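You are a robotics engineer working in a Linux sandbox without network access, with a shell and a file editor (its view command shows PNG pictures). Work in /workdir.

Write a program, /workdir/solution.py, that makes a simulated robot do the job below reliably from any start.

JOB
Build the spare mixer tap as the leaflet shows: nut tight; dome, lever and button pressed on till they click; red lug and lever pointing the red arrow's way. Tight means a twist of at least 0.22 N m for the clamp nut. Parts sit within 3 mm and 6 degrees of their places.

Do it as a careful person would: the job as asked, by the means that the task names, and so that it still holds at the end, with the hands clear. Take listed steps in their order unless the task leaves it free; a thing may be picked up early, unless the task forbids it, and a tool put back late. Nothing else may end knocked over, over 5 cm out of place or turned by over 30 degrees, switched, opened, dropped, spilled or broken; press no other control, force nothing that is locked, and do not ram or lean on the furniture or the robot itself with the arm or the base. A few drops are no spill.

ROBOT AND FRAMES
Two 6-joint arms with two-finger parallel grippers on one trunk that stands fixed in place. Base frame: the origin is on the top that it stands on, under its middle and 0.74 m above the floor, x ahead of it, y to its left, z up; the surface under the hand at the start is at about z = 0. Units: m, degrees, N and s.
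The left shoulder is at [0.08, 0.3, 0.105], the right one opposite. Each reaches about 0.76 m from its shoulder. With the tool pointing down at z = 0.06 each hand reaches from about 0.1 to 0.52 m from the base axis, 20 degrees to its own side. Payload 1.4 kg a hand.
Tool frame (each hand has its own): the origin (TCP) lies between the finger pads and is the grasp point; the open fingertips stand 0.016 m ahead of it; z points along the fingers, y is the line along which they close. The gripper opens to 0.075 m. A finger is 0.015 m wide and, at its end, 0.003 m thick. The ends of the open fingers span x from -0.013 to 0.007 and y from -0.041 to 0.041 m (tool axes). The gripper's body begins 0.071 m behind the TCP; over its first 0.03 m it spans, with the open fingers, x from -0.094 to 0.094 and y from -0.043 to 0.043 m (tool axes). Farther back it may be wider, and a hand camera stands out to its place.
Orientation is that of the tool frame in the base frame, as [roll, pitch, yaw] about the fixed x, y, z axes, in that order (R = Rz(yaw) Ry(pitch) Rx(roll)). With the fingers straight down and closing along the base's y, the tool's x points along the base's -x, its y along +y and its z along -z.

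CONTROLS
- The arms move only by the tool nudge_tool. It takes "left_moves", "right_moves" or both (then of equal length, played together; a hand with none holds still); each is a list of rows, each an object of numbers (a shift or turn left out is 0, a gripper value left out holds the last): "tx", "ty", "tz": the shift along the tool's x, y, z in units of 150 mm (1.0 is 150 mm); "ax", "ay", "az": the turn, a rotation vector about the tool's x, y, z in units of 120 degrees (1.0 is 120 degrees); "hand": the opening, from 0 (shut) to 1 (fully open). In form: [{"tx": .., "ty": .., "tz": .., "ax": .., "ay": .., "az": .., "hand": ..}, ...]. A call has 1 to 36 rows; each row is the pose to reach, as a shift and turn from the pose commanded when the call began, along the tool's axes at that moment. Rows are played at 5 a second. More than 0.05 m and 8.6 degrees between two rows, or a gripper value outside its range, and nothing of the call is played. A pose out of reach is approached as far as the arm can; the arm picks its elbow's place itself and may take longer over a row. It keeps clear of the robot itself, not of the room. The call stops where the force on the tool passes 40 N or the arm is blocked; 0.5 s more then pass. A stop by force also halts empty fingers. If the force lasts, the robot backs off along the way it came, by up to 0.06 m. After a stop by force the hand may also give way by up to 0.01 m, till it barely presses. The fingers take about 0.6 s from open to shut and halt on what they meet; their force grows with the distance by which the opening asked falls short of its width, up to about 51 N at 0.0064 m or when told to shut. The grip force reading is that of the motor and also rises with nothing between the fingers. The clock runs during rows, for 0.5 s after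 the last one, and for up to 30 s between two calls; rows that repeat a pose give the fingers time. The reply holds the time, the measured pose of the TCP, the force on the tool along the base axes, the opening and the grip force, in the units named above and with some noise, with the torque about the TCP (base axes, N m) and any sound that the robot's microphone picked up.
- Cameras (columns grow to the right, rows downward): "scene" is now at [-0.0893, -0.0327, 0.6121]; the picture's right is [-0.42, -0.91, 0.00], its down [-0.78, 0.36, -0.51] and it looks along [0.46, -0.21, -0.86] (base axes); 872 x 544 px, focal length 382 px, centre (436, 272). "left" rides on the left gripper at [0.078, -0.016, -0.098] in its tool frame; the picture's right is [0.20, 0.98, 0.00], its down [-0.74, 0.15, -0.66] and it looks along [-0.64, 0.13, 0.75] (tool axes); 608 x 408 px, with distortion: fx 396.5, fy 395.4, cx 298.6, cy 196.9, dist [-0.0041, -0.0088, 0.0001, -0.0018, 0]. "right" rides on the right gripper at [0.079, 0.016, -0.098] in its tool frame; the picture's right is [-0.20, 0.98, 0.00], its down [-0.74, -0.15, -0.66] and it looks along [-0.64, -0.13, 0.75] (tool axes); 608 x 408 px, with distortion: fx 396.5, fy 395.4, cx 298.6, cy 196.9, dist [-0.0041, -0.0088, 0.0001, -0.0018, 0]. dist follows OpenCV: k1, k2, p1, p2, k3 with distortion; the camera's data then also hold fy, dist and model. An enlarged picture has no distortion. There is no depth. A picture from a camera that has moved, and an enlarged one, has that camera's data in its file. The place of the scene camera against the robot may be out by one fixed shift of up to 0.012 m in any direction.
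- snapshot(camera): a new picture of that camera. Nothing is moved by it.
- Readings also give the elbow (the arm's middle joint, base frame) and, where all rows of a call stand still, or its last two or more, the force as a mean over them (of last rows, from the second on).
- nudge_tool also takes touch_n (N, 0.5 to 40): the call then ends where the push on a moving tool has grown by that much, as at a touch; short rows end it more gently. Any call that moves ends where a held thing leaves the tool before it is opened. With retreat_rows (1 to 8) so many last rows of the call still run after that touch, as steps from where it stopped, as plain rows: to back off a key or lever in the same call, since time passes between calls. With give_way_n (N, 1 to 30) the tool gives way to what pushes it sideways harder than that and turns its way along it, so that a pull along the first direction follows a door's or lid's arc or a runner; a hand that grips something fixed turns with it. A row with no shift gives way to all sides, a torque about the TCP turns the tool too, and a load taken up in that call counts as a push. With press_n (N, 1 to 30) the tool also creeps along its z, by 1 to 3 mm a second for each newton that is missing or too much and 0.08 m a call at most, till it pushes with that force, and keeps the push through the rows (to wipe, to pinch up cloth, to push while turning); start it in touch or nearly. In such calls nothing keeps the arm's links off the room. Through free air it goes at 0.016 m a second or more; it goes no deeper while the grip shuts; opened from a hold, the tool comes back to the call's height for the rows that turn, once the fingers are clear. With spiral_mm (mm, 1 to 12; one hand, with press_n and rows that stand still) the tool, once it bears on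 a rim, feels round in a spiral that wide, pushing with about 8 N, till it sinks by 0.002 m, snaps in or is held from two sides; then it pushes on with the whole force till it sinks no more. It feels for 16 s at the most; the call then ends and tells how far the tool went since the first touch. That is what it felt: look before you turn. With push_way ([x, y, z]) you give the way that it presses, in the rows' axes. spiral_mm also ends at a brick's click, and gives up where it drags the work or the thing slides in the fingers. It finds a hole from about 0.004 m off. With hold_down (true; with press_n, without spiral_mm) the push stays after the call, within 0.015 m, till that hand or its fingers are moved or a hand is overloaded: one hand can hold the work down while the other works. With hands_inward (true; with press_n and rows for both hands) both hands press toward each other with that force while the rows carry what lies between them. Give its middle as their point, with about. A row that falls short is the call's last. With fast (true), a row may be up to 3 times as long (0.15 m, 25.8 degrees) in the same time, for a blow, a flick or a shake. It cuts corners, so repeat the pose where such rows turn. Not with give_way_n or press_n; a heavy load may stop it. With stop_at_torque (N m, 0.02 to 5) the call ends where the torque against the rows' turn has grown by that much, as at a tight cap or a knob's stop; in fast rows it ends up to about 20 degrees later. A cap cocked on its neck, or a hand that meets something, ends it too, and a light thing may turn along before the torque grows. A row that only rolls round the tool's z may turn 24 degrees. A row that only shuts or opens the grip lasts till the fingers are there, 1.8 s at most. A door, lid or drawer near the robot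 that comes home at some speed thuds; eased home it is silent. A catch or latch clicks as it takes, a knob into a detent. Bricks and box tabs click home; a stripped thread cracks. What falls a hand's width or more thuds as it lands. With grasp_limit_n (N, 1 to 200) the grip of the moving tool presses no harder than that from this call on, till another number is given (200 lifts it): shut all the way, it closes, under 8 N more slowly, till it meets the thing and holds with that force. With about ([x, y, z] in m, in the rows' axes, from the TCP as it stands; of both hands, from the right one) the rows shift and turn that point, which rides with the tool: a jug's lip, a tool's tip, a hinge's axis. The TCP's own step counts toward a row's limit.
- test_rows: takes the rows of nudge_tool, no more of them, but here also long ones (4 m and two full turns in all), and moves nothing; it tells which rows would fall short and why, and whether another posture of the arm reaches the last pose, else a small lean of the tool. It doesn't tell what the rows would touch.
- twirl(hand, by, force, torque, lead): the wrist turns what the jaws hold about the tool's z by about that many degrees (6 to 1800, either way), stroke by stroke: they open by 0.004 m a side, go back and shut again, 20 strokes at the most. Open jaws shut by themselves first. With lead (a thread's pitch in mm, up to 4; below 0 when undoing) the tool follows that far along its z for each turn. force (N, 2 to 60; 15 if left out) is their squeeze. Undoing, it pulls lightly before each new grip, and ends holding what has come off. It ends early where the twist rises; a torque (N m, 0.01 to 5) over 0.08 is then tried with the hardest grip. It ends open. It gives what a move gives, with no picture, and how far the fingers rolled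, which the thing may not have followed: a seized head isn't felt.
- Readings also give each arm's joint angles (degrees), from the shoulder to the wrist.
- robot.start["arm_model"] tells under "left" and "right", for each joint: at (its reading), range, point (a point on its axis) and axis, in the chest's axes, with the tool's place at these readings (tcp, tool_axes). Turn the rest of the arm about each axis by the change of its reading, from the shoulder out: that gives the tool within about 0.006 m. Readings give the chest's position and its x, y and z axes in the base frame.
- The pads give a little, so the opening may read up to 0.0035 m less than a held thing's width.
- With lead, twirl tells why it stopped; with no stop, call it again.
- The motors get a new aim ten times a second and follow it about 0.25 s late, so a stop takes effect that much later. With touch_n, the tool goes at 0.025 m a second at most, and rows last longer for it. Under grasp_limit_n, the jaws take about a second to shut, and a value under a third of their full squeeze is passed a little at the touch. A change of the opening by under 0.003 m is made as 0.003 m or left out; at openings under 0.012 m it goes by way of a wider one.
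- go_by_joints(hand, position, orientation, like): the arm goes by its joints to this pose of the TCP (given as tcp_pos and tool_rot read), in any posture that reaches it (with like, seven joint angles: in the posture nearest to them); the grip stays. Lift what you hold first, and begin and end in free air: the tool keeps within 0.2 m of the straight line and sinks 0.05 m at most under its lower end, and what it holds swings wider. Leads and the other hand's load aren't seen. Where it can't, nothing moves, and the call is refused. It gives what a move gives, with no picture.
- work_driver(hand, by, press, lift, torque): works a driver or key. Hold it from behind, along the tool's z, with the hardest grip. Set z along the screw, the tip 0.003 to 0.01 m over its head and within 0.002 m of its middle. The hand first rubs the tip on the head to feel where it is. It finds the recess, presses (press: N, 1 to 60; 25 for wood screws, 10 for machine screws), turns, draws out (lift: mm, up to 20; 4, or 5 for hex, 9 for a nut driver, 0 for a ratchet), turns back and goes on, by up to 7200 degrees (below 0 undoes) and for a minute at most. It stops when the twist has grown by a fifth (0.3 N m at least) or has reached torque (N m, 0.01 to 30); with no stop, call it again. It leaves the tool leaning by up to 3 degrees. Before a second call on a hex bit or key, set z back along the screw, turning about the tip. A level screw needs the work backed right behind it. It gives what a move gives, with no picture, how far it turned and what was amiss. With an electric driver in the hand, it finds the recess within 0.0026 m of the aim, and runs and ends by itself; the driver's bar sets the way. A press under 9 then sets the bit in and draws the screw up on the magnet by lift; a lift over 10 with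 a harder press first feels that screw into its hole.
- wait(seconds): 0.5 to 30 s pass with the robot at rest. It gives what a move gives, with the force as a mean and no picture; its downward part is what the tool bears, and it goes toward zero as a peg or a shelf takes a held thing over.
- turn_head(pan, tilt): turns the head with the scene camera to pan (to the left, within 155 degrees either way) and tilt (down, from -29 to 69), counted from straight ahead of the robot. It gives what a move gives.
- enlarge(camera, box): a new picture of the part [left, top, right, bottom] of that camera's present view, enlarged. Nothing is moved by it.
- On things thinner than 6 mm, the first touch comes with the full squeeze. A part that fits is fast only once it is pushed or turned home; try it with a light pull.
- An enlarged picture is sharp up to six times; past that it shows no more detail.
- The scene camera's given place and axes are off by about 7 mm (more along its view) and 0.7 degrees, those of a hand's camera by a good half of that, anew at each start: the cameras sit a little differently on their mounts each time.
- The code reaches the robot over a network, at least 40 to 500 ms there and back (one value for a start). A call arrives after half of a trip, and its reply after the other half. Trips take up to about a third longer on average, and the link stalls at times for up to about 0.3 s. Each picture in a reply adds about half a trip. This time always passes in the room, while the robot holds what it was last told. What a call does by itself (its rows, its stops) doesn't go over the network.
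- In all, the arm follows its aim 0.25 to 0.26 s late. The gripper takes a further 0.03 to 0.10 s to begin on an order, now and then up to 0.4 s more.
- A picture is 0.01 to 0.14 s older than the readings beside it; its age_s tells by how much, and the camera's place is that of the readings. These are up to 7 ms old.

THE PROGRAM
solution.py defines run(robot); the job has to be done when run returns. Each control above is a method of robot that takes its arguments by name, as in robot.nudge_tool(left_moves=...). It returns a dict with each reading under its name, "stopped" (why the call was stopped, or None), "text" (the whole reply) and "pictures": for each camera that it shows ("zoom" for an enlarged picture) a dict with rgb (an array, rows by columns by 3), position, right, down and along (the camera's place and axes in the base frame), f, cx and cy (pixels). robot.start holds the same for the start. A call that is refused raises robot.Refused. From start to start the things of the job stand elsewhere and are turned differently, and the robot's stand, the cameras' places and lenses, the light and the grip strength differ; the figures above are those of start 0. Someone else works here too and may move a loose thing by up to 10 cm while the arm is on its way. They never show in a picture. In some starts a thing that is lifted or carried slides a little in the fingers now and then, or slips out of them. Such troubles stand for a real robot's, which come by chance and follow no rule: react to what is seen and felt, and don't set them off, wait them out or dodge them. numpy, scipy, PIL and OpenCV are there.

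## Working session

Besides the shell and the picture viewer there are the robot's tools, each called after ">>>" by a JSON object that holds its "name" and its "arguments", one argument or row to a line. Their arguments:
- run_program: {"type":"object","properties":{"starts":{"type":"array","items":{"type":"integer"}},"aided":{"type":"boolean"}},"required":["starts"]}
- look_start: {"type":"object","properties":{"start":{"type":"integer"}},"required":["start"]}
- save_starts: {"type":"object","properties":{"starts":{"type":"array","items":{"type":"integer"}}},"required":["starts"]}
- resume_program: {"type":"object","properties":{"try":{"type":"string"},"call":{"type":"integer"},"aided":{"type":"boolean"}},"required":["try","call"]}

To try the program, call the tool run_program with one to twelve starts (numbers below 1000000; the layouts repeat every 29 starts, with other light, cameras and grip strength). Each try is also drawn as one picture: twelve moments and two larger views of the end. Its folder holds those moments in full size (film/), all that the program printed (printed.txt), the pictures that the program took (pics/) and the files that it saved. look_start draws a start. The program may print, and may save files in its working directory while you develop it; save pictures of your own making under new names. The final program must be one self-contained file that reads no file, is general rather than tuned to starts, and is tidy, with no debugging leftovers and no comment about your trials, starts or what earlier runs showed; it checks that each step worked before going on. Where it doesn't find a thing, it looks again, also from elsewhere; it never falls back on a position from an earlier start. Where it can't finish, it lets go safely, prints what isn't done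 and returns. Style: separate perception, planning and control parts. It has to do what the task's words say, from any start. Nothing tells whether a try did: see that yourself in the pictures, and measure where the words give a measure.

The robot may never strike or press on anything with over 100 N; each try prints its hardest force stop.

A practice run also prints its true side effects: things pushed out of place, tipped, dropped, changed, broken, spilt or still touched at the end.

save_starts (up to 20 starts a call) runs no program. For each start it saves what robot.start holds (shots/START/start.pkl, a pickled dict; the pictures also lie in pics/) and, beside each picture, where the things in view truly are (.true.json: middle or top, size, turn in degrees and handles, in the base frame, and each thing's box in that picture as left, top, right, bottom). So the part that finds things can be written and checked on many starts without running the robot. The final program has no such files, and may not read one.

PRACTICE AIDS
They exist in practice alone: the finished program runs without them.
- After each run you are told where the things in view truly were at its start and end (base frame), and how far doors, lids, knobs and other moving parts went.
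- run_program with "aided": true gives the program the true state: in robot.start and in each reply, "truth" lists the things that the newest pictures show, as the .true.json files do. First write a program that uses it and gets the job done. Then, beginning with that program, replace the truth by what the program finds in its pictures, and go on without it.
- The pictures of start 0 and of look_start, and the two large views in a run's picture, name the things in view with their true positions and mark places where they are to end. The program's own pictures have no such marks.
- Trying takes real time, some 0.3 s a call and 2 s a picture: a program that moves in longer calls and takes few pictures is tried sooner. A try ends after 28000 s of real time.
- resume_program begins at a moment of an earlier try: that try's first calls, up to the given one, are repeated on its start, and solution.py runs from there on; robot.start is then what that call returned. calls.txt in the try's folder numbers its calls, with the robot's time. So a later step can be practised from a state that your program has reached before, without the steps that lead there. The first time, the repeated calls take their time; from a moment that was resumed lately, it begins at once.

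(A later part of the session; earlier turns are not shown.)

```bash
cd /workdir; cat src/e_finding.py
```

```text
# ======================================================================================
# PERCEPTION: finding things on the mat by their colours
# ======================================================================================

# Warmth (log red over blue) and greenness of each paint against the mat under the same light, and their spreads.
PAINTS = {"mat": (0, 0, 0.16, 0.055), "grey": (0.08, -0.16, 0.15, 0.055), "wood": (0.62, -0.1, 0.2, 0.07),
          "brass": (1.0, 0.1, 0.28, 0.09), "red": (1.15, -0.6, 0.4, 0.22), "blue": (-0.65, -0.16, 0.25, 0.1)}
CELL, TABLE_CORNER, TABLE_CELLS = 0.003, np.array([-0.3, -1.0]), (420, 668)
CORNERS = np.vstack([np.eye(3), -np.eye(3)])


def lattice(xs, ys, z):
    return np.array([(x, y, z) for x in xs for y in ys], float)


def circle(radius, z, count=10):
    a = np.arange(count) * 2 * math.pi / count
    return np.c_[radius * np.cos(a), radius * np.sin(a), np.full(count, z)]


def rim(x0, x1, half_width, z):
    """Points along the four sides of a rectangle."""
    along, across = np.linspace(x0, x1, 6)[1:-1], np.linspace(-half_width, half_width, 6)[1:-1]
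    return np.vstack([lattice(along, (-half_width, half_width), z), lattice((x0, x1), across, z)])


class Pattern:
    """How a thing is told from the mat. Each form is an attitude in which it may lie, with the paints at groups of
    points (millimetres) on it and round it; period is the yaw in degrees over which they differ. Its edges, or a
    red mark, then have to tell between as many yaws as it has fronts; least is the share of them that must show."""

    def __init__(self, shape, forms, period=1, fronts=1, mark=None, count=1, least=0.45):
        self.shape, self.forms, self.count, self.least = shape, forms, count, least
        self.round, pitch = period == fronts == 1, 7.5 if shape.radius > 0.1 else 15
        self.yaws = np.arange(0, period, pitch) * DEG
        self.turns = np.array([0, -0.4, 0.4] if period > 1 else [0]) * pitch * DEG
        self.fronts = [pose(shape.middle) @ turn_z(k * 2 * math.pi / fronts) @ pose(-shape.middle) for k in range(fronts)]
        self.mark = None if mark is None else np.array(mark, float) * MM


def form(on, around, attitude=np.eye(4)):
    return attitude, *([(paint, np.array(points, float) * MM) for paint, points in groups] for groups in (on, around))


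def plate_forms(paint, top):
    return [form([(paint, lattice((-17, 17), (-108, -75, -42, 42, 75, 108), top))],
                 [("not grey", lattice((-40, 40), (-90, -30, 30, 90), top)),
                  ("not grey", lattice((-10, 10), (-138, 138), top))], shift(z=height * MM)) for height in (14, 0)]


def spout_form(height, roll, pitch):
    attitude = shift(z=height * MM) @ turn_x(roll * DEG) @ turn_y(pitch * DEG)
    path, level = np.array(SPOUT_PATH), attitude[:2, :3]
    x, z = (np.interp(np.arange(0.8, 8, 0.6) ** 1.6 / 8 ** 0.6, np.arange(len(path)), c) for c in path.T[:2])
    along = np.c_[x, 0 * x, z]
    ahead = unit(level @ (along[5] - along[0])) @ level
    aside = np.cross(attitude[2, :3], ahead)
    hub = [(0, 0, 21) + 46 * (ahead * math.cos(a) + aside * math.sin(a)) for a in np.arange(90, 271, 45) * DEG]
    return form([("grey", along), ("grey", np.vstack([circle(22, z, 6) for z in (10, 34)]))],
                [("not grey", np.vstack([along[:8] + 30 * aside, along[:8] - 30 * aside])),
                 ("not grey", np.vstack([hub, along[-3] + 42 * ahead]))], attitude)


BOARD_PATTERN = Pattern(BOARD, [form([("light", lattice((-66, -35, 35, 66), (-135, -70, 70, 135), DECK)),
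                                      ("brass", [(0, 0, z) for z in (50, 62, 80, 90)])],
                                     [("not grey", rim(-94, 94, 164, DECK))])], 180, fronts=2, mark=(60, 0, DECK + 0.3))
PATTERNS = [
    Pattern(LEAFLET, [form([("grey", lattice((-88 + 0.58 * z,), (-195, -100, 0, 100, 195), z + 8)) for z in (3, 45)],
                           [("mat", lattice((-110,), (-190, -100, 0, 100, 190), 0)),
                            *(("mat", lattice((-90, -70, -50), (side * 228,), 12)) for side in (-1, 1))])], 360),
    Pattern(STAND, [form([("wood", lattice((-26, 30, 80, 130, 184), (-26, 0, 26), 14))],
                         [("not wood", rim(-48, 206, 50, 14))])], 180, fronts=2),
    Pattern(REST, [form([("wood", lattice((-80, -10, 0, 10, 80), (-62, 62), 12)),
                         ("wood", lattice((0,), (-40, -20, 0, 20, 40), 5))],
                        [("not wood", lattice((-100, -12, 12, 100), (-88, 88), 12))])], 180, least=0.27),
    Pattern(PLATE, plate_forms("light", 11), 180),
    Pattern(GASKET, plate_forms("dark", 4), 180),
    Pattern(SPOUT, [spout_form(*lie) for lie in ((14, 0, 0), (18, 0, 17), (12.3, 0, 30), (20, 45, 30), (20, -45, 30),
                                                 (25, 92, 30), (25, -92, 30))], 360),
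    Pattern(NUT, [form([("brass", circle(16, 16))], [("not brass", circle(34, 10))])]),
    Pattern(CARTRIDGE, [form([("blue", np.vstack([circle(7, 9, 5), circle(11, 22, 5)]))], [("not blue", circle(30, 12))])],
            fronts=12, mark=(15.8, 0, 21.1)),
    Pattern(BUTTON, [form([("red", circle(4, 8, 5))], [("mat", circle(20, 5))])]),
    Pattern(LEVER, [form([("grey", circle(11, 20, 8)), ("grey", [(x, 0, 12 + 0.3 * x) for x in (28, 38, 48, 58)])],
                         [("not grey", circle(32, 12)[2:9]), ("not grey", lattice((42, 58), (-20, 20), 26))])], 360),
    Pattern(DOME, [form([("grey", np.vstack([circle(17, 24), circle(20, 12)]))], [("not grey", circle(40, 13))])]),
    Pattern(RING, [form([("light", circle(21.5, 6, 14))], [("mat", circle(6, 4, 4)), ("mat", circle(34, 4, 14))])], count=2)]
PATTERN_OF = {pattern.shape: pattern for pattern in PATTERNS}


def likeness(form_, T, sample):
    """How well the paints suit a form at pose T, from 0 to 1; sample gives a paint's likelihood at a point."""
    return math.prod((sum(sample(paint, p) for p in apply(T, points)) / len(points) + 0.03) ** (0.5 / len(groups))
                     for groups in form_[1:] for paint, points in groups)


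def tints(rgb):
    """Brightness, warmth and greenness of colours, as logarithms."""
    r, g, b = np.moveaxis(np.log(rgb.astype(np.float32) + 8), -1, 0)
    return np.stack([(r + g + b) / 3, r - b, g - (r + b) / 2], -1)


def redness(view, mesh, T, point):
    """Whether a point of a thing shows red (1) or not (-1); 0 where the thing itself hides it."""
    uv = view.project(apply(T, point))
    if not view.inside(uv) or mesh.hides(apply(inv(T), view.T[:3, 3]), point[None])[0]:
        return 0
    return 1 if tints(cv2.getRectSubPix(view.rgb, (5, 5), tuple(map(float, uv))))[..., 2].mean() < -0.2 else -1


class Chart:
    """A view sorted into paints, and which of its pixels are taken up by what is known already."""

    def __init__(self, view):
        self.view = view
        tint = tints(cv2.GaussianBlur(view.rgb.astype(np.float32), (0, 0), 0.6))
        green = cv2.erode(((tint[..., 2] > 0.1) & (np.abs(tint[..., 1] - 0.08) < 0.42)).astype(np.float32), None)
        small = cv2.resize(np.dstack([tint * green[..., None], green]), None, fx=0.25, fy=0.25,
                           interpolation=cv2.INTER_AREA)
        mat = cv2.resize(sum(weight * cv2.GaussianBlur(small, (0, 0), blur) for blur, weight in
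                             ((2, 1), (6, 0.1), (20, 0.01), (60, 0.001))), (view.width, view.height))
        mat = mat[..., :3] / (mat[..., 3:] + 1e-12)
        bright, warm, greenness = np.moveaxis(tint - mat, -1, 0)
        vivid = 0.18 / np.clip(mat[..., 2], 0.12, 0.24)
        odds = {name: np.exp(-0.5 * (((warm * vivid - w) / dw) ** 2 + ((greenness * vivid - g) / dg) ** 2))
                for name, (w, g, dw, dg) in PAINTS.items()}
        total = sum(odds.values()) + 0.004
        self.paints = {name: value / total for name, value in odds.items()}
        self.paints["light"] = self.paints["grey"] * np.clip(0.5 + 3 * (bright - 0.05), 0, 1)
        self.paints["dark"] = self.paints["grey"] - self.paints["light"]
        self.ground = view.on_plane(np.dstack(np.mgrid[:view.height, :view.width][::-1]), 0)[..., :2]
        self.hidden = np.linalg.norm(self.ground, axis=2) > 2.5

    def cover(self, outlines):
        """Mask of the convex hulls of sets of points."""
        mask = np.zeros(self.hidden.shape, np.uint8)
        for points in outlines:
            points = apply(inv(self.view.T), points)
            if points[:, 2].min() > 0.015:
                cv2.fillConvexPoly(mask, cv2.convexHull(np.round(self.view.pixels(points)).astype(np.int32)), 1)
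        return mask

    def hide(self, mesh, T):
        faces = apply(T, mesh.vertices)[mesh.faces[mesh.facing(apply(inv(T), self.view.T[:3, 3]))]]
        self.hidden |= cv2.dilate(self.cover(faces), None) > 0

    def hide_robot(self, solids):
        """Hides the large patches within the rough outline of the robot, but not small things beside it."""
        rough = self.cover(map(skin_of, solids))
        _, patches, sizes, _ = cv2.connectedComponentsWithStats(rough & (self.paints["mat"] < 0.5), connectivity=4)
        self.hidden |= (patches > 0) & (sizes[patches, cv2.CC_STAT_AREA] > (0.09 * self.view.focal[0]) ** 2)

    def hide_beyond(self, borders):
        self.hidden |= (self.ground @ borders[:, :2].T + borders[:, 2] > -0.01).any(2)

    def shows(self, points):
        """Which of the points are in plain view."""
        points = apply(inv(self.view.T), points)
        uv = self.view.pixels(points)
        seen = self.view.inside(uv) & (points[:, 2] > 0.02)
        seen[seen] = self.hidden[tuple(np.round(uv[seen]).astype(int).T[::-1])] == 0
        return seen

    @staticmethod
    def unknown(paint):
        """What counts for a paint where it cannot be seen."""
        return 0.55 if paint.startswith(("not", "mat")) else 0.3

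    def image(self, paint):
        """How likely a paint is at each pixel."""
        name = paint.removeprefix("not ")
        return np.where(self.hidden, self.unknown(paint), self.paints[name] if name == paint else 1 - self.paints[name])

    def layer(self, paint, height):
        """The same for each cell of the table, at that height."""
        back, (fx, fy), (cx, cy) = inv(self.view.T), self.view.focal, self.view.centre
        plane = np.c_[back[:3, 0] * CELL, back[:3, 1] * CELL, apply(back, np.r_[TABLE_CORNER, height])]
        return cv2.warpPerspective(self.image(paint).astype(np.float32),
                                   np.array([[fx, 0, cx], [0, fy, cy], [0, 0, 1]]) @ plane, TABLE_CELLS,
                                   flags=cv2.INTER_LINEAR | cv2.WARP_INVERSE_MAP, borderValue=self.unknown(paint))

    def match(self, pattern, T):
        """How well the paints suit the thing at this pose."""
        image = functools.cache(self.image)

        def sample(paint, point):
            uv = self.view.project(point)
            return image(paint)[round(uv[1]), round(uv[0])] if self.view.inside(uv) else self.unknown(paint)

        return max(likeness(form_, T, sample) for form_ in pattern.forms)

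    def mat_points(self):
        """Points on the borders of the mat as far as it shows."""
        green = cv2.morphologyEx((self.layer("mat", 0) > 0.7).astype(np.uint8), cv2.MORPH_OPEN, np.ones((7, 7)))
        patches = [c[:, 0] for c in cv2.findContours(green, cv2.RETR_EXTERNAL, cv2.CHAIN_APPROX_SIMPLE)[0]
                   if cv2.contourArea(c) * CELL ** 2 > 0.004]
        return np.vstack([np.zeros((0, 2)), *patches]) * CELL + TABLE_CORNER

    def search(self, pattern):
        """Yields, the likeliest place first, the poses in which the thing may lie there."""
        (width, height), pad, scores, yaws = TABLE_CELLS, 110, [], []

        @functools.cache
        def layer(paint, level):
            return np.pad(self.layer(paint, level * 0.004), pad)

        def sample(paint, point):
            x, y = pad + np.round(point[:2] / CELL).astype(int)
            return layer(paint, round(point[2] / 0.004))[y:y + height, x:x + width]

        def centred(T):
            return shift(*-apply(T, pattern.shape.middle)[:2]) @ T

        for form_ in pattern.forms:
            maps = np.array([likeness(form_, centred(turn_z(yaw) @ form_[0]), sample) for yaw in pattern.yaws])
            scores.append(maps.max(0))
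            yaws.append(maps.argmax(0))
        scores = np.array(scores)
        while scores.max() > 0.62:
            _, row, column = np.unravel_index(scores.argmax(), scores.shape)
            near = np.hypot(*np.ogrid[-row:height - row, -column:width - column]) * CELL < 0.012 + pattern.shape.radius / 3
            poses = []
            for score, yaw, form_ in zip(scores * near, yaws, pattern.forms):
                row, column = np.unravel_index(score.argmax(), score.shape)
                if score.max() > scores.max() - 0.12:
                    poses.append(shift(*TABLE_CORNER + (column * CELL, row * CELL))
                                 @ centred(turn_z(pattern.yaws[yaw[row, column]]) @ form_[0]))
            yield poses, scores.max()
            scores[:, near] = 0


def best_front(view, pattern, poses, spread, blockers, reach):
    """Fits a thing from each of these poses, turned to each of its fronts; gives the best pose and its fit."""
    found, mesh = [], pattern.shape.mesh
    for T in poses:
        for front in pattern.fronts:
            T_fit, fit = locate(view, mesh, T @ front, spread, blockers, reach, pattern.turns)
            red = 0 if pattern.mark is None else redness(view, mesh, T_fit, pattern.mark)
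            found.append((fit.count * fit.support * 1.3 ** red, T_fit, fit))
    return max(found, key=lambda entry: entry[0])[1:]


def identify(view, pattern, poses, blockers, supports):
    """The best of these poses for a thing after fitting it to the edges of a close view, and the fit."""
    shape = pattern.shape
    reach, tilt = min(0.02, 0.006 + shape.radius / 12), 0.12 if shape is SPOUT else 0.015
    spread = [reach, reach, 0.008, tilt, tilt, 1e-4 if pattern.round else 0.01 / shape.radius]
    T, fit = best_front(view, pattern, poses, spread, blockers, reach)
    ray = unit(apply(T, shape.middle) - view.T[:3, 3])
    if shape is SPOUT:
        for _ in range(4):
            points = apply(T, shape.mesh.vertices)
            T = pose(ray * min(points[:, 2].min(), distance(supports, points).min()) / -ray[2]) @ T
        return T, fit
    levels = [pose(T[:3, 3] + ray * (form_[0][2, 3] - T[2, 3]) / ray[2]) @ turn_z(yaw_of(T)) for form_ in pattern.forms]
    return next((T for T in levels if distance(supports, apply(T, shape.skin)).min() < 0.008), levels[-1]), fit


def mat_borders(points):
    """The rectangle round points of the mat, as four (outward x, outward y, minus distance from the origin)."""
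    corners = cv2.boxPoints(cv2.minAreaRect(points.astype(np.float32))).astype(float)
    outward = unit((corners + np.roll(corners, 1, axis=0)) / 2 - corners.mean(0))
    return np.c_[outward, -(outward * corners).sum(1)]
```

```bash
cd /workdir; cat src/j_job.py; cat src/h_skills.py
```

```text
# ======================================================================================
# THE JOB: the leaflet's steps in their order, each checked and tried again where it failed
# ======================================================================================

ATTEMPTS = 12


class Job:
    def __init__(self, robot):
        self.worker = Worker(robot)
        self.room, self.hands, self.surveyor = self.worker.room, self.worker.hands, Surveyor(self.worker)
        self.steps, self.done = leaflet_steps(), 0
        self.spout_step = next(step for step in self.steps if step.shape is SPOUT)

    def persist(self, action, *arguments):
        """Tries an action till it works, clearing up after each mishap."""
        for _ in range(3):
            try:
                return action(*arguments)
            except Trouble as trouble:
                self.recover(trouble)
        return action(*arguments)

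    def holder(self):
        return next((hand for hand in self.hands.values() if hand.load is not None), None)

    def free_hands(self, keep=False):
        """Parks the hands, and sets down what they hold unless it is to be kept."""
        for _ in range(4):
            try:
                for hand in self.hands.values():
                    if np.abs(hand.goal - PARKED[hand.side]).max() > 3 * DEG:
                        self.worker.withdraw(hand)
                if self.holder() and not keep:
                    self.worker.park(but=self.holder())
                    self.put_down(self.holder())
                return self.worker.park()
            except Trouble as trouble:
                print(f"While clearing up, {trouble}.")

    def recover(self, trouble, step=None, keep=False):
        """Frees the hands after a mishap and looks round again, at need also with the hands' cameras."""
        print(f"Trying again, as {trouble}.")
        self.free_hands(keep)
        try:
            self.surveyor.survey(step)
            if step and not self.room.all(step.shape):
                self.surveyor.search_by_hand()
        except Trouble as more:
            print(f"While looking round, {more}.")
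            self.free_hands(keep)

    def put_down(self, hand):
        step = next(step for step in self.steps if step.shape is hand.load.shape)
        self.worker.set_down(hand, plan_put_down(self.room, self.worker.space(hand), hand.load, step,
                                                 inv(hand.held), hand.opening()))

    def prepare(self):
        self.worker.unfold()
        self.persist(self.surveyor.survey)
        for hand in self.hands.values():
            self.persist(self.worker.calibrate, hand)
            self.persist(self.worker.park)
        self.persist(self.surveyor.search_by_hand)

    def fetch(self, step, fines):
        """Gets a part of this step into a hand, and by way of the mat if need be, so that it can go home."""
        for _ in range(5):
            under_spout = apply(self.room.board.T, (0.13, 0, 0))
            plans = [(plan_carry(self.room, thing, step, fines), thing) for thing in self.room.all(step.shape)]
            if not plans:
                raise Missing(f"the {step.shape.name} was not found")
            carry, thing = min(plans, key=lambda plan: plan[0].cost - 99 * self.room.on_tap(plan[1].T)
                               - 5 * (norm(plan[1].T[:3, 3] - under_spout) < 0.13))
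            if not np.isfinite(carry.cost):
                raise Trouble(f"the {step.shape.name} cannot be taken where it lies")
            hand, grips = self.hands[carry.side], step.grasps.T
            alike = np.einsum("nij,ij->n", grips[:, :3, :3], grips[carry.grasp, :3, :3]) > 2.85
            self.worker.park(but=hand)
            try:
                if not self.worker.take(hand, thing, step, carry.grasp):
                    continue
            except Trouble as trouble:
                fines[carry.side] += alike * (1.0 if isinstance(trouble, Missing) else 4.0)
                raise
            if carry.spot is None:
                return hand
            self.worker.set_down(hand, carry.spot)
            self.worker.park()
            self.surveyor.survey(step)
        raise Trouble(f"no grasp brings the {step.shape.name} home")

    def seated(self, thing, step):
        """Whether the part shows on the tap at its height, level and turned the right way."""
        self.worker.park()
        if not self.surveyor.inspect(thing, step):
            return False
        T = inv(self.room.board.T) @ thing.T
        turned = np.abs(wrap(step.yaws - yaw_of(T))).min() if step.keyed else 0.0
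        slack = 0.0045 if step.crown or step.shape is NUT else 0.0025
        return T[2, 3] < step.home + slack and tilt_of(T) < 5 * DEG and turned < 5 * DEG

    def mount(self, step):
        """Brings one part home on the tap; returns it."""
        fines = {side: np.zeros(len(step.grasps.T)) for side in self.hands}
        for attempt in range(ATTEMPTS):
            try:
                for thing in self.surveyor.lying():
                    if attempt and thing.shape is step.shape and self.room.on_tap(thing.T) and self.seated(thing, step):
                        return thing
                if not self.holder():
                    self.make_way()
                hand = self.holder() or self.fetch(step, fines)
                thing, clicks = hand.load, self.worker.rig.clicks
                home = self.worker.slide_on(hand, step, self.worker.hover(hand, step, step.snug or attempt > 1))
                if step.crown:
                    self.worker.press(hand, home[:3, 3], clicks)
                self.worker.let_go(hand)
                if self.seated(thing, step):
                    return thing
                raise Trouble(f"the {step.shape.name} does not sit right")
            except Trouble as trouble:
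                self.recover(trouble, step, keep=attempt % 2 == 0 and not isinstance(trouble, Awkward))
        raise Trouble(f"the {step.shape.name} could not be fitted")

    def make_way(self):
        """Swivels the spout aside where it hinders the next step."""
        later = self.steps[self.done:]
        for spout in self.room.all(SPOUT, fitted=True):
            now = yaw_of(inv(self.room.board.T) @ spout.T)
            if later[0] is self.steps[self.steps.index(self.spout_step) + 1] or hindrance(self.room, spout, now, later[:1]) > 5:
                self.point_spout(best_spout_yaw(self.room, spout, later))

    def point_spout(self, yaw):
        """Swivels the spout till it shows pointing along that yaw from the arrow."""
        spout, aim, arrived = self.room.all(SPOUT, fitted=True)[0], yaw, False
        for attempt in range(7):
            self.worker.park()
            if not self.surveyor.inspect(spout, self.spout_step):
                raise Missing("the spout does not show on the tap")
            self.room.seat(spout, self.spout_step.home)
            miss = wrap(yaw_of(inv(self.room.board.T) @ spout.T) - yaw)
            if abs(miss) < (12 if yaw or self.done < len(self.steps) else 1.2 + 0.5 * attempt) * DEG:
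                return
            aim -= arrived * np.clip(miss, -4 * DEG, 4 * DEG)
            arrived = self.worker.swivel(spout, self.spout_step, aim)
        raise Trouble("the spout does not point the right way")

    def screw_down(self, nut, step, height):
        """Tightens the nut that was put on at that height."""
        self.worker.tighten(nut, step)
        self.worker.park()
        if self.surveyor.inspect(nut, step) and nut.T[2, 3] > max(height, step.home) - 0.002:
            raise Trouble("the nut has not gone down")
        self.room.seat(nut, step.home - THREAD_RUN)

    def click_home(self, thing, step):
        if not self.worker.press_on_top(thing, step):
            raise Trouble(f"the {step.shape.name} did not click")

    def build(self):
        for step in self.steps[self.done:]:
            clicks = self.worker.rig.clicks
            thing = self.mount(step)
            height = thing.T[2, 3]
            self.room.seat(thing, step.home)
            if step.shape is NUT:
                self.persist(self.screw_down, thing, step, height)
            if step.crown and self.worker.rig.clicks == clicks:
                self.persist(self.click_home, thing, step)
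            self.done += 1
        self.persist(self.point_spout, 0.0)

    def give_up(self, trouble):
        """Lets go safely and tells what is left to do."""
        self.free_hands()
        left = [step.shape.name for step in self.steps[self.done:]] or ["the spout's direction"]
        print(f"Stopped, as {trouble}. Not done: {', '.join(left)}.")


def run(robot):
    job = Job(robot)
    try:
        job.prepare()
        job.build()
        print("The tap is built.")
    except Trouble as trouble:
        job.give_up(trouble)


# ======================================================================================
# CONTROL: the skills from which the job is put together
# ======================================================================================

PITCH, THREAD_RUN = 1.5 * MM, 4 * MM
TIGHT = 0.34


class Worker:
    """The head and the two hands in their room."""

    def __init__(self, robot):
        self.rig, self.room = Rig(robot), Room()
        self.head = Head(self.rig)
        self.hands = {side: Hand(self.rig, side) for side in ARM_BASES}
        self.room.arms = {side: hand.arm for side, hand in self.hands.items()}

    def space(self, hand, without=()):
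        other = self.hands[other_side(hand.side)]
        if other.load is not None:
            other.load.T = other.part()
        return self.room.space(hand.side, [*without, hand.load], other.q())

    def travel(self, hand, goal, opening=None, margin=0.022):
        """Takes a hand and what it holds to these joints by a free way."""
        if np.isnan(goal).any():
            raise Trouble("a pose is out of reach")
        load = hand.load and (hand.load.shape, hand.held)
        corners = self.space(hand).path(hand.goal, goal, max(opening or 0, hand.opening()), load, margin)
        if corners is None:
            raise Trouble("there is no free way")
        hand.through(corners, pace=0.8 if load else 1.0, opening=opening)

    def park(self, but=None):
        for hand in self.hands.values():
            if hand is not but and np.abs(hand.goal - PARKED[hand.side]).max() > 3 * DEG:
                self.travel(hand, PARKED[hand.side])

    def unfold(self):
        """Draws both hands up and back from where they begin, before anything is known of the room."""
        for hand in self.hands.values():
            hand.through([hand.goal, FOLDED, PARKED[hand.side]])

    def blockers(self, hand, view, without=()):
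        """The fingers and the things that may hide something in this view."""
        back = inv(view.T)
        near = [thing for thing in self.room.things if thing not in without and thing is not hand.load
                and norm(thing.middle() - view.T[:3, 3]) < 0.25 + thing.shape.radius]
        return view.fingers + [(thing.shape.mesh, back @ thing.T) for thing in near]

    def calibrate(self, hand):
        """Finds the camera's mount from the fingers, and the arm's true geometry from views of the board."""
        arm, board, views = hand.arm, self.room.board, []
        self.travel(hand, FOLDED)
        for opening in (FULL_OPENING, 0.02):
            hand.fingers(opening)
            views.append((hand.picture(), hand.opening()))
        arm.seen_mount = find_mount(arm.seen_mount, views)
        arm.adopt(arm.x)
        for attempt in range(10):
            if len(arm.sightings) >= 5:
                return
            goal = next_board_view(self.space(hand), board, hand.goal, attempt)
            self.travel(hand, goal, FULL_OPENING, margin=0.022 if len(arm.sightings) > 1 else 0.05)
            view = hand.picture()
            seen, fit = sight_board(view, board, self.blockers(hand, view, [board]), len(arm.sightings) < 2)
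            if fit.support > 0.4 and fit.count > 80:
                arm.learn(hand.q(), seen @ POST_MARK, board.T @ POST_MARK, SIGHTING_WEIGHTS)
        if len(arm.sightings) < 3:
            raise Trouble(f"the {hand.side} camera did not find the board")

    # ---------------------------------------------------------------- taking and setting down

    def look_at(self, hand, thing, reach=0.012):
        """A thing's pose as it shows from close by."""
        view, shape = hand.picture(surroundings(thing.T, thing.shape, reach)), thing.shape
        tilt = 0.05 if shape is SPOUT or tilt_of(thing.T) > 2 * DEG else 0.006
        yaw = {CARTRIDGE: 0.4, LEVER: 0.12, SPOUT: 0.05, GASKET: 0.04, PLATE: 0.04}.get(shape, 1e-4)
        T, fit = best_front(view, PATTERN_OF[shape], [thing.T], [reach / 2, reach / 2, 0.002, tilt, tilt, yaw],
                            self.blockers(hand, view, [thing]), reach)
        if fit.support < 0.4:
            thing.lost = not thing.fitted
            raise Missing(f"the {shape.name} is not where it was")
        return T

    def close_on(self, hand, at, width, squeeze):
        """Moves the open fingers in from behind to the tool pose at, and shuts them on something that wide."""
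        hand.line(at @ shift(z=-0.7 * BACK_OFF), raised(at, 0.003), pace=0.6, hold=1)
        hand.settle(0.9 * MM, 3 * MM, tries=2)
        on_mat = apply(at, HAND_BALLS[:, :3])[:, 2].min() < 0.003
        hand.line(at, hold=1, push=hand.pressing(-1.5 * on_mat * UP, apply(at, FINGERTIP)))
        if not on_mat:
            hand.settle(1.2 * MM, 1.2 * MM, tries=2)
        before = hand.tool()
        if not -0.0045 < hand.fingers(0.0, squeeze) - width < 0.003:
            self.back_off(hand, width)
            raise Trouble("the fingers did not close on the part")
        return before

    def back_off(self, hand, width):
        """Takes the strain off the arm, opens the fingers and draws them back."""
        hand.line(hand.tool())
        hand.fingers(opened(width))
        hand.line(hand.tool() @ shift(z=-BACK_OFF), pace=0.6)

    def take(self, hand, thing, step, grasp):
        """Picks a thing up with one of the step's grasps, unless it turns out to lie otherwise; tells if it did."""
        grip, width, expected = step.grasps.T[grasp], step.grasps.width[grasp], thing.T
        self.travel(hand, hand.arm.joints(thing.T @ grip @ shift(z=-BACK_OFF)), opened(width))
        thing.T = self.look_at(hand, thing)
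        at, lift = thing.T @ grip, self.room.lift(thing)
        if norm(offset(expected, thing.T)[3:]) > 15 * DEG or hand.arm.margin(hand.arm.joints(at)) < 0:
            return False
        hand.held = inv(self.close_on(hand, at, width, step.squeeze)) @ thing.T
        hand.held[1, 3] = inv(grip)[1, 3]
        hand.load, hand.width = thing, hand.opening()
        hand.line(raised(at, lift), pace=0.4, hold=1)
        return True

    def let_go(self, hand):
        thing, hand.load = hand.load, None
        thing.T = hand.part()
        self.back_off(hand, hand.opening())

    def set_down(self, hand, spot):
        """Puts the held thing on the mat at this pose."""
        shape = hand.load.shape
        self.travel(hand, hand.arm.joints(raised(spot, 0.025) @ inv(hand.held)))
        view = hand.picture(surroundings(hand.part(), shape, 0.012))
        held, fit = locate_held(Sight(view, inv(hand.arm.mount), hand.opening()), shape, hand.held, 0.006)
        if fit.support > 0.45 and hand.arm.margin(hand.arm.joints(spot @ inv(held))) > 0:
            hand.held = held
        self.lower(hand, hand.landing(spot, 0.0))
        self.bear_down(hand, hand.landing(spot, 0.0), 3.0)
        self.let_go(hand)

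    def withdraw(self, hand):
        """Gets a hand out of close quarters after a mishap, with what it still holds."""
        hand.line(hand.tool(), pace=0.5)
        if hand.load is not None:
            hand.load.T = hand.part()
            rise = self.room.lift(hand.load) if self.room.on_tap(hand.load.T) else 0.05 - hand.load.T[2, 3]
            goals = [raised(hand.tool(), rise * share) for share in (1, 0.7, 0.4) if rise > 0]
        elif self.space(hand).gaps(hand.q(), opened(hand.opening())).min() < 0.012:
            hand.fingers(opened(hand.opening()))
            goals = [hand.tool() @ shift(z=-BACK_OFF * share) for share in (1, 0.7, 0.4)]
        else:
            goals = []
        for goal in goals:
            if hand.arm.margin(hand.arm.joints(goal)) > -1 * DEG:
                return hand.line(goal, pace=0.3)

    # ---------------------------------------------------------------- fitting

    def post_witness(self, hand, height):
        """Brings the other hand to where its camera sees this one's work at that height on the tap."""
        witness, eye = self.hands[other_side(hand.side)], self.head if hand.load.shape is SPOUT else hand
        q = witness_view(self.space(witness), witness.goal, self.room.space(hand.side, [hand.load]), hand.q(),
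                         apply(self.room.board.T, (0, 0, height)), eye.camera()[:3, 3])
        if q is not None:
            self.travel(witness, q, FULL_OPENING, margin=0.03)
        return [] if q is None else [witness]

    def look_at_fit(self, hand, height, reach, witnesses=()):
        """Measures the held part against the tap; returns the board's pose as it shows from here, or None."""
        tool, shape = hand.tool(), hand.load.shape

        def around(size):
            return np.vstack([apply(tool @ hand.held, (0, 0, min(shape.top, 0.04) / 2)) + size * CORNERS,
                              apply(self.room.board.T, (0, 0, height - 0.02)) + size * CORNERS])

        own = around(0.05 if shape in (GASKET, PLATE) else 0.03 + reach)
        views = [self.head.picture(np.vstack([own, apply(tool @ hand.held, shape.skin)])) if shape is SPOUT
                 else hand.picture(own)] + [witness.picture(around(0.045)) for witness in witnesses]
        board, held = locate_fit(views, self.room.board.T, self.room.tap_mesh(), height, shape, tool, hand.held,
                                 hand.opening(), reach)
        if held is not None:
            hand.held = held
        return board if held is not None else None

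    def hover(self, hand, step, witnessed):
        """Brings the held part exactly over its place; returns the part's pose at home."""
        board, yaw, found, witnesses = self.room.board.T, None, 0, []
        for look in range(7):
            costs = fitting_costs(self.room.space(hand.side, [hand.load]), step, self.room.board.T,
                                  inv(hand.held)[None], np.array([hand.opening()]), 1 * DEG)[0]
            if not np.isfinite(costs.min()):
                raise Awkward(f"the {step.shape.name} cannot be fitted as it is held")
            if yaw is None or costs[yaw] > costs.min() + 4:
                yaw, found, witnesses = costs.argmin(), 0, []
                above = shift(z=step.entry + HOVER) @ turn_z(step.yaws[yaw])
                q = hand.arm.joints(np.array([raised(board, more) @ above @ inv(hand.held) for more in (0.012, 0.006, 0)]))
                self.park(but=hand)
                self.travel(hand, q[np.argmax(hand.arm.margin(q) >= min(2 * DEG, hand.arm.margin(q).max()))])
            if witnessed and found == 1:
                witnesses = self.post_witness(hand, step.entry)
            seen = self.look_at_fit(hand, step.entry, (0.003 if found else 0.005) * (1 + look // 3), witnesses)
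            if seen is None:
                seen = self.look_at_fit(hand, step.entry, 0.012, witnesses)
            if seen is None:
                raise Missing(f"the {step.shape.name} and the tap do not show together")
            board, found = seen, found + 1
            miss = offset(hand.part(), board @ above)
            if found > 1 and norm(miss[:2]) < (0.6 + 0.2 * found) * MM and norm(miss[3:]) < (0.6 + 0.2 * found) * DEG:
                return board @ shift(z=step.home) @ turn_z(step.yaws[yaw])
            if hand.arm.margin(hand.arm.joints(board @ above @ inv(hand.held))) > 0:
                hand.line(board @ above @ inv(hand.held), pace=0.5, hold=1)
                hand.settle(0.6 * MM, 3 * MM, point=hand.held[:3, 3], tries=2)
        raise Trouble(f"the {step.shape.name} could not be lined up")

    @staticmethod
    def lower(hand, T):
        """Lowers the held part toward the pose T; tells by how much it stays above it."""
        hand.line(T @ inv(hand.held), pace=0.25, hold=1)
        return hand.part()[2, 3] - T[2, 3]

    @staticmethod
    def bear_down(hand, T, force):
        """Pushes the held part straight down from where it sticks above the pose T; tells by how much it stays
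        above T."""
        at = raised(T, max(0.0, hand.part()[2, 3] - T[2, 3]))
        hand.line(at @ inv(hand.held), pace=0.25, hold=1, push=hand.pressing(-force * UP, at[:3, 3]))
        return hand.part()[2, 3] - T[2, 3]

    @staticmethod
    def feel_round(hand, T, turns_, rock, swing):
        """Moves the part, as it is pushed down, in a spiral round the pose T, rocking it and swinging it about
        its axis, till it sinks; tells if it did."""
        at = raised(T, hand.part()[2, 3] - T[2, 3])
        for turn in range(turns_):
            poses = [moved(at, np.r_[0.2 * MM * a * np.array([math.cos(a), math.sin(a), 0]), min(1, a / 9) * np.array(
                [rock * math.cos(1.4 * a), rock * math.sin(1.4 * a), swing * math.sin(0.75 * a)])])
                     for a in np.linspace(turn, turn + 1, 25) * 2 * math.pi]
            hand.follow(hand.arm.joints(np.array(poses) @ inv(hand.held)), hand.push, rows=8 + 3 * turn)
            if hand.part()[2, 3] < at[2, 3] - 0.002:
                return True
        return False

    def slide_on(self, hand, step, home):
        """Leads the held part over each narrow place down to its home, and gives that as it was felt; where the
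        part jams it is lifted off again."""
        def felt():
            return pose(np.r_[hand.part()[:2, 3], home[2, 3]], home[:3, :3])

        sleeve, last = step.shape is SPOUT, hand.landing(home, home[2, 3])[2, 3] - home[2, 3]
        swing = step.keyed * (2.5 if step.shape.radius > 0.1 else 6) * DEG
        self.lower(hand, raised(home, step.entry + 0.003 - step.home))
        hand.settle(0.5 * MM, 3 * MM, point=hand.held[:3, 3], tries=2)
        for height in (*step.stages, step.home):
            rise, allowed = max(height - step.home, last), 0.004 if step.crown or height > step.home else 0.0028
            lag, forces = self.lower(hand, raised(home, rise)), [2.5, 5.5]
            guided = hand.part()[2, 3] - home[2, 3] < step.entry - step.home - 0.006
            if sleeve and guided:
                home = felt()
            while lag > allowed and forces:
                before, lag = lag, self.bear_down(hand, raised(home, rise), forces[0])
                if lag > max(allowed, before - 0.0015):
                    if self.feel_round(hand, home, 3 if guided or sleeve else 5, 1.5 * DEG * sleeve, swing):
                        home = felt()
                    else:
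                        forces.pop(0)
                    lag = hand.part()[2, 3] - home[2, 3] - rise
            if lag > allowed:
                self.lower(hand, raised(home, step.entry + HOVER - step.home))
                raise Trouble(f"the {step.shape.name} did not slide on")
        self.bear_down(hand, raised(home, last), 2.5)
        return home

    def press(self, hand, point, clicks):
        """Presses down at a point, harder and harder, till it clicks or the fingers slide; tells if it clicked."""
        at = hand.tool()
        for force in PRESS_FORCES:
            push = hand.pressing(-force * UP, point)
            if self.rig.clicks > clicks or hand.tool()[2, 3] < at[2, 3] - 0.011 \
                    or joint_margin(hand.command(hand.goal, push)) < -1.5 * DEG:
                break
            hand.follow(hand.goal[None], push, pace=0.35, hold=1)
        hand.line(hand.tool(), pace=0.5)
        return self.rig.clicks > clicks

    def press_on_top(self, thing, step):
        """Presses a part that sits on the tap with the fingertips; tells if it clicked."""
        self.park()
        (cost, at), hand = min(((plan_press(self.space(hand, [thing]), thing.T, step), hand)
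                                for hand in self.hands.values()), key=lambda plan: plan[0][0])
        if not np.isfinite(cost):
            raise Trouble(f"the {step.shape.name} cannot be reached from above")
        self.travel(hand, hand.arm.joints(raised(at, 0.025)), 0.03)
        at = self.look_at(hand, thing, 0.004) @ inv(thing.T) @ at
        hand.line(raised(at, 0.005), pace=0.4, hold=1, opening=step.crown[1] * MM)
        hand.settle(0.6 * MM, 2 * MM)
        hand.line(at, pace=0.15, hold=1, push=hand.pressing(-3 * UP, apply(at, FINGERTIP)))
        clicked = self.press(hand, apply(at, FINGERTIP), self.rig.clicks)
        hand.line(raised(at, 0.025), pace=0.5)
        return clicked

    # ---------------------------------------------------------------- turning

    def tighten(self, nut, step):
        """Runs the nut down stroke by stroke and draws it tight."""
        (grasp, span), hand = max(((plan_stroke(self.space(hand, [nut]), nut.T, step.grasps), hand)
                                   for hand in self.hands.values()), key=lambda plan: plan[0][1])
        if span < 30 * DEG:
            raise Trouble("the nut cannot be turned")
        grip, width = step.grasps.T[grasp], step.grasps.width[grasp]
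        self.park(but=hand)
        self.travel(hand, hand.arm.joints(nut.T @ grip @ shift(z=-BACK_OFF)), opened(width))
        T = self.look_at(hand, nut, 0.004)
        T = pose(T[:3, 3], nut.T[:3, :3])
        self.close_on(hand, T @ grip, width, step.squeeze)
        angles = np.linspace(0, span - 6 * DEG, 30)
        for _ in range(math.ceil(1700 * DEG / angles[-1])):
            sink = np.minimum(angles * PITCH / (2 * math.pi), max(0.0, T[2, 3] - step.home + 0.005))
            arc = hand.arm.joints(np.array([raised(T, -dz) @ turn_z(-a) @ grip for a, dz in zip(angles, sink)]))
            try:
                hand.follow(arc, hand.pressing(-3 * UP, T[:3, 3]), stop_at_torque=0.2)
            except Stopped:
                if self.draw_tight(hand, T[:3, 3]):
                    self.back_off(hand, width)
                    return
            T = raised(T, -sink[np.abs(arc - hand.q()).sum(1).argmin()])
            hand.fingers(width + 0.012)
            back = hand.arm.joints(np.array([T @ turn_z(-a) @ grip for a in angles]))
            hand.follow(back[np.abs(back - hand.q()).sum(1).argmin()::-1], hold=1)
            hand.fingers(0.0, step.squeeze)
        self.back_off(hand, width)
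        raise Trouble("the nut did not get tight")

    @staticmethod
    def draw_tight(hand, axis):
        """With the hardest grip turns slowly on about an upright axis; tells whether the twist got high enough."""
        hand.fingers(0.0, 60)
        start, best = hand.tool(), 0.0
        for angle in np.arange(3, 40, 2) * DEG:
            ahead = pose(axis) @ turn_z(-angle) @ pose(-axis) @ start
            if hand.arm.margin(hand.arm.joints(ahead)) < 0 or best > TIGHT or (angle > 12 * DEG and best < 0.12):
                break
            hand.line(ahead, pace=0.2, hold=2)
            best = max(best, min(hand.reading("moment")[2], -(hand.miss()[5] + 0.7 * DEG) * JOINT_STIFFNESS[5]))
        return best > TIGHT

    def swivel(self, spout, step, yaw):
        """Leads the spout round by its pipe toward a yaw, as far as one grasp can take it; tells if it arrived."""
        grasps = step.grasps
        plans = [(*plan_swivel(self.space(hand, [spout]), arc, grasps.T, grasps.width, grasps.cost / 3), hand, arc)
                 for arc in list(swivel_arcs(self.room, spout, yaw))[:1] for hand in self.hands.values()]
        merit, grasp, count, hand, arc = max(plans, key=lambda plan: plan[0], default=(-np.inf,) + (None,) * 4)
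        if not np.isfinite(merit):
            raise Trouble("the spout cannot be swivelled")
        grip, width = grasps.T[grasp], grasps.width[grasp]
        self.park(but=hand)
        self.travel(hand, hand.arm.joints(arc[0] @ grip @ shift(z=-BACK_OFF)), opened(width))
        self.close_on(hand, arc[0] @ grip, width, 15)
        hand.line(*(arc[1:count] @ grip), pace=0.5, hold=1)
        hand.settle(1.0 * MM, 5 * MM, tries=2)
        spout.T = arc[count - 1]
        self.back_off(hand, width)
        return count == len(arc)
```

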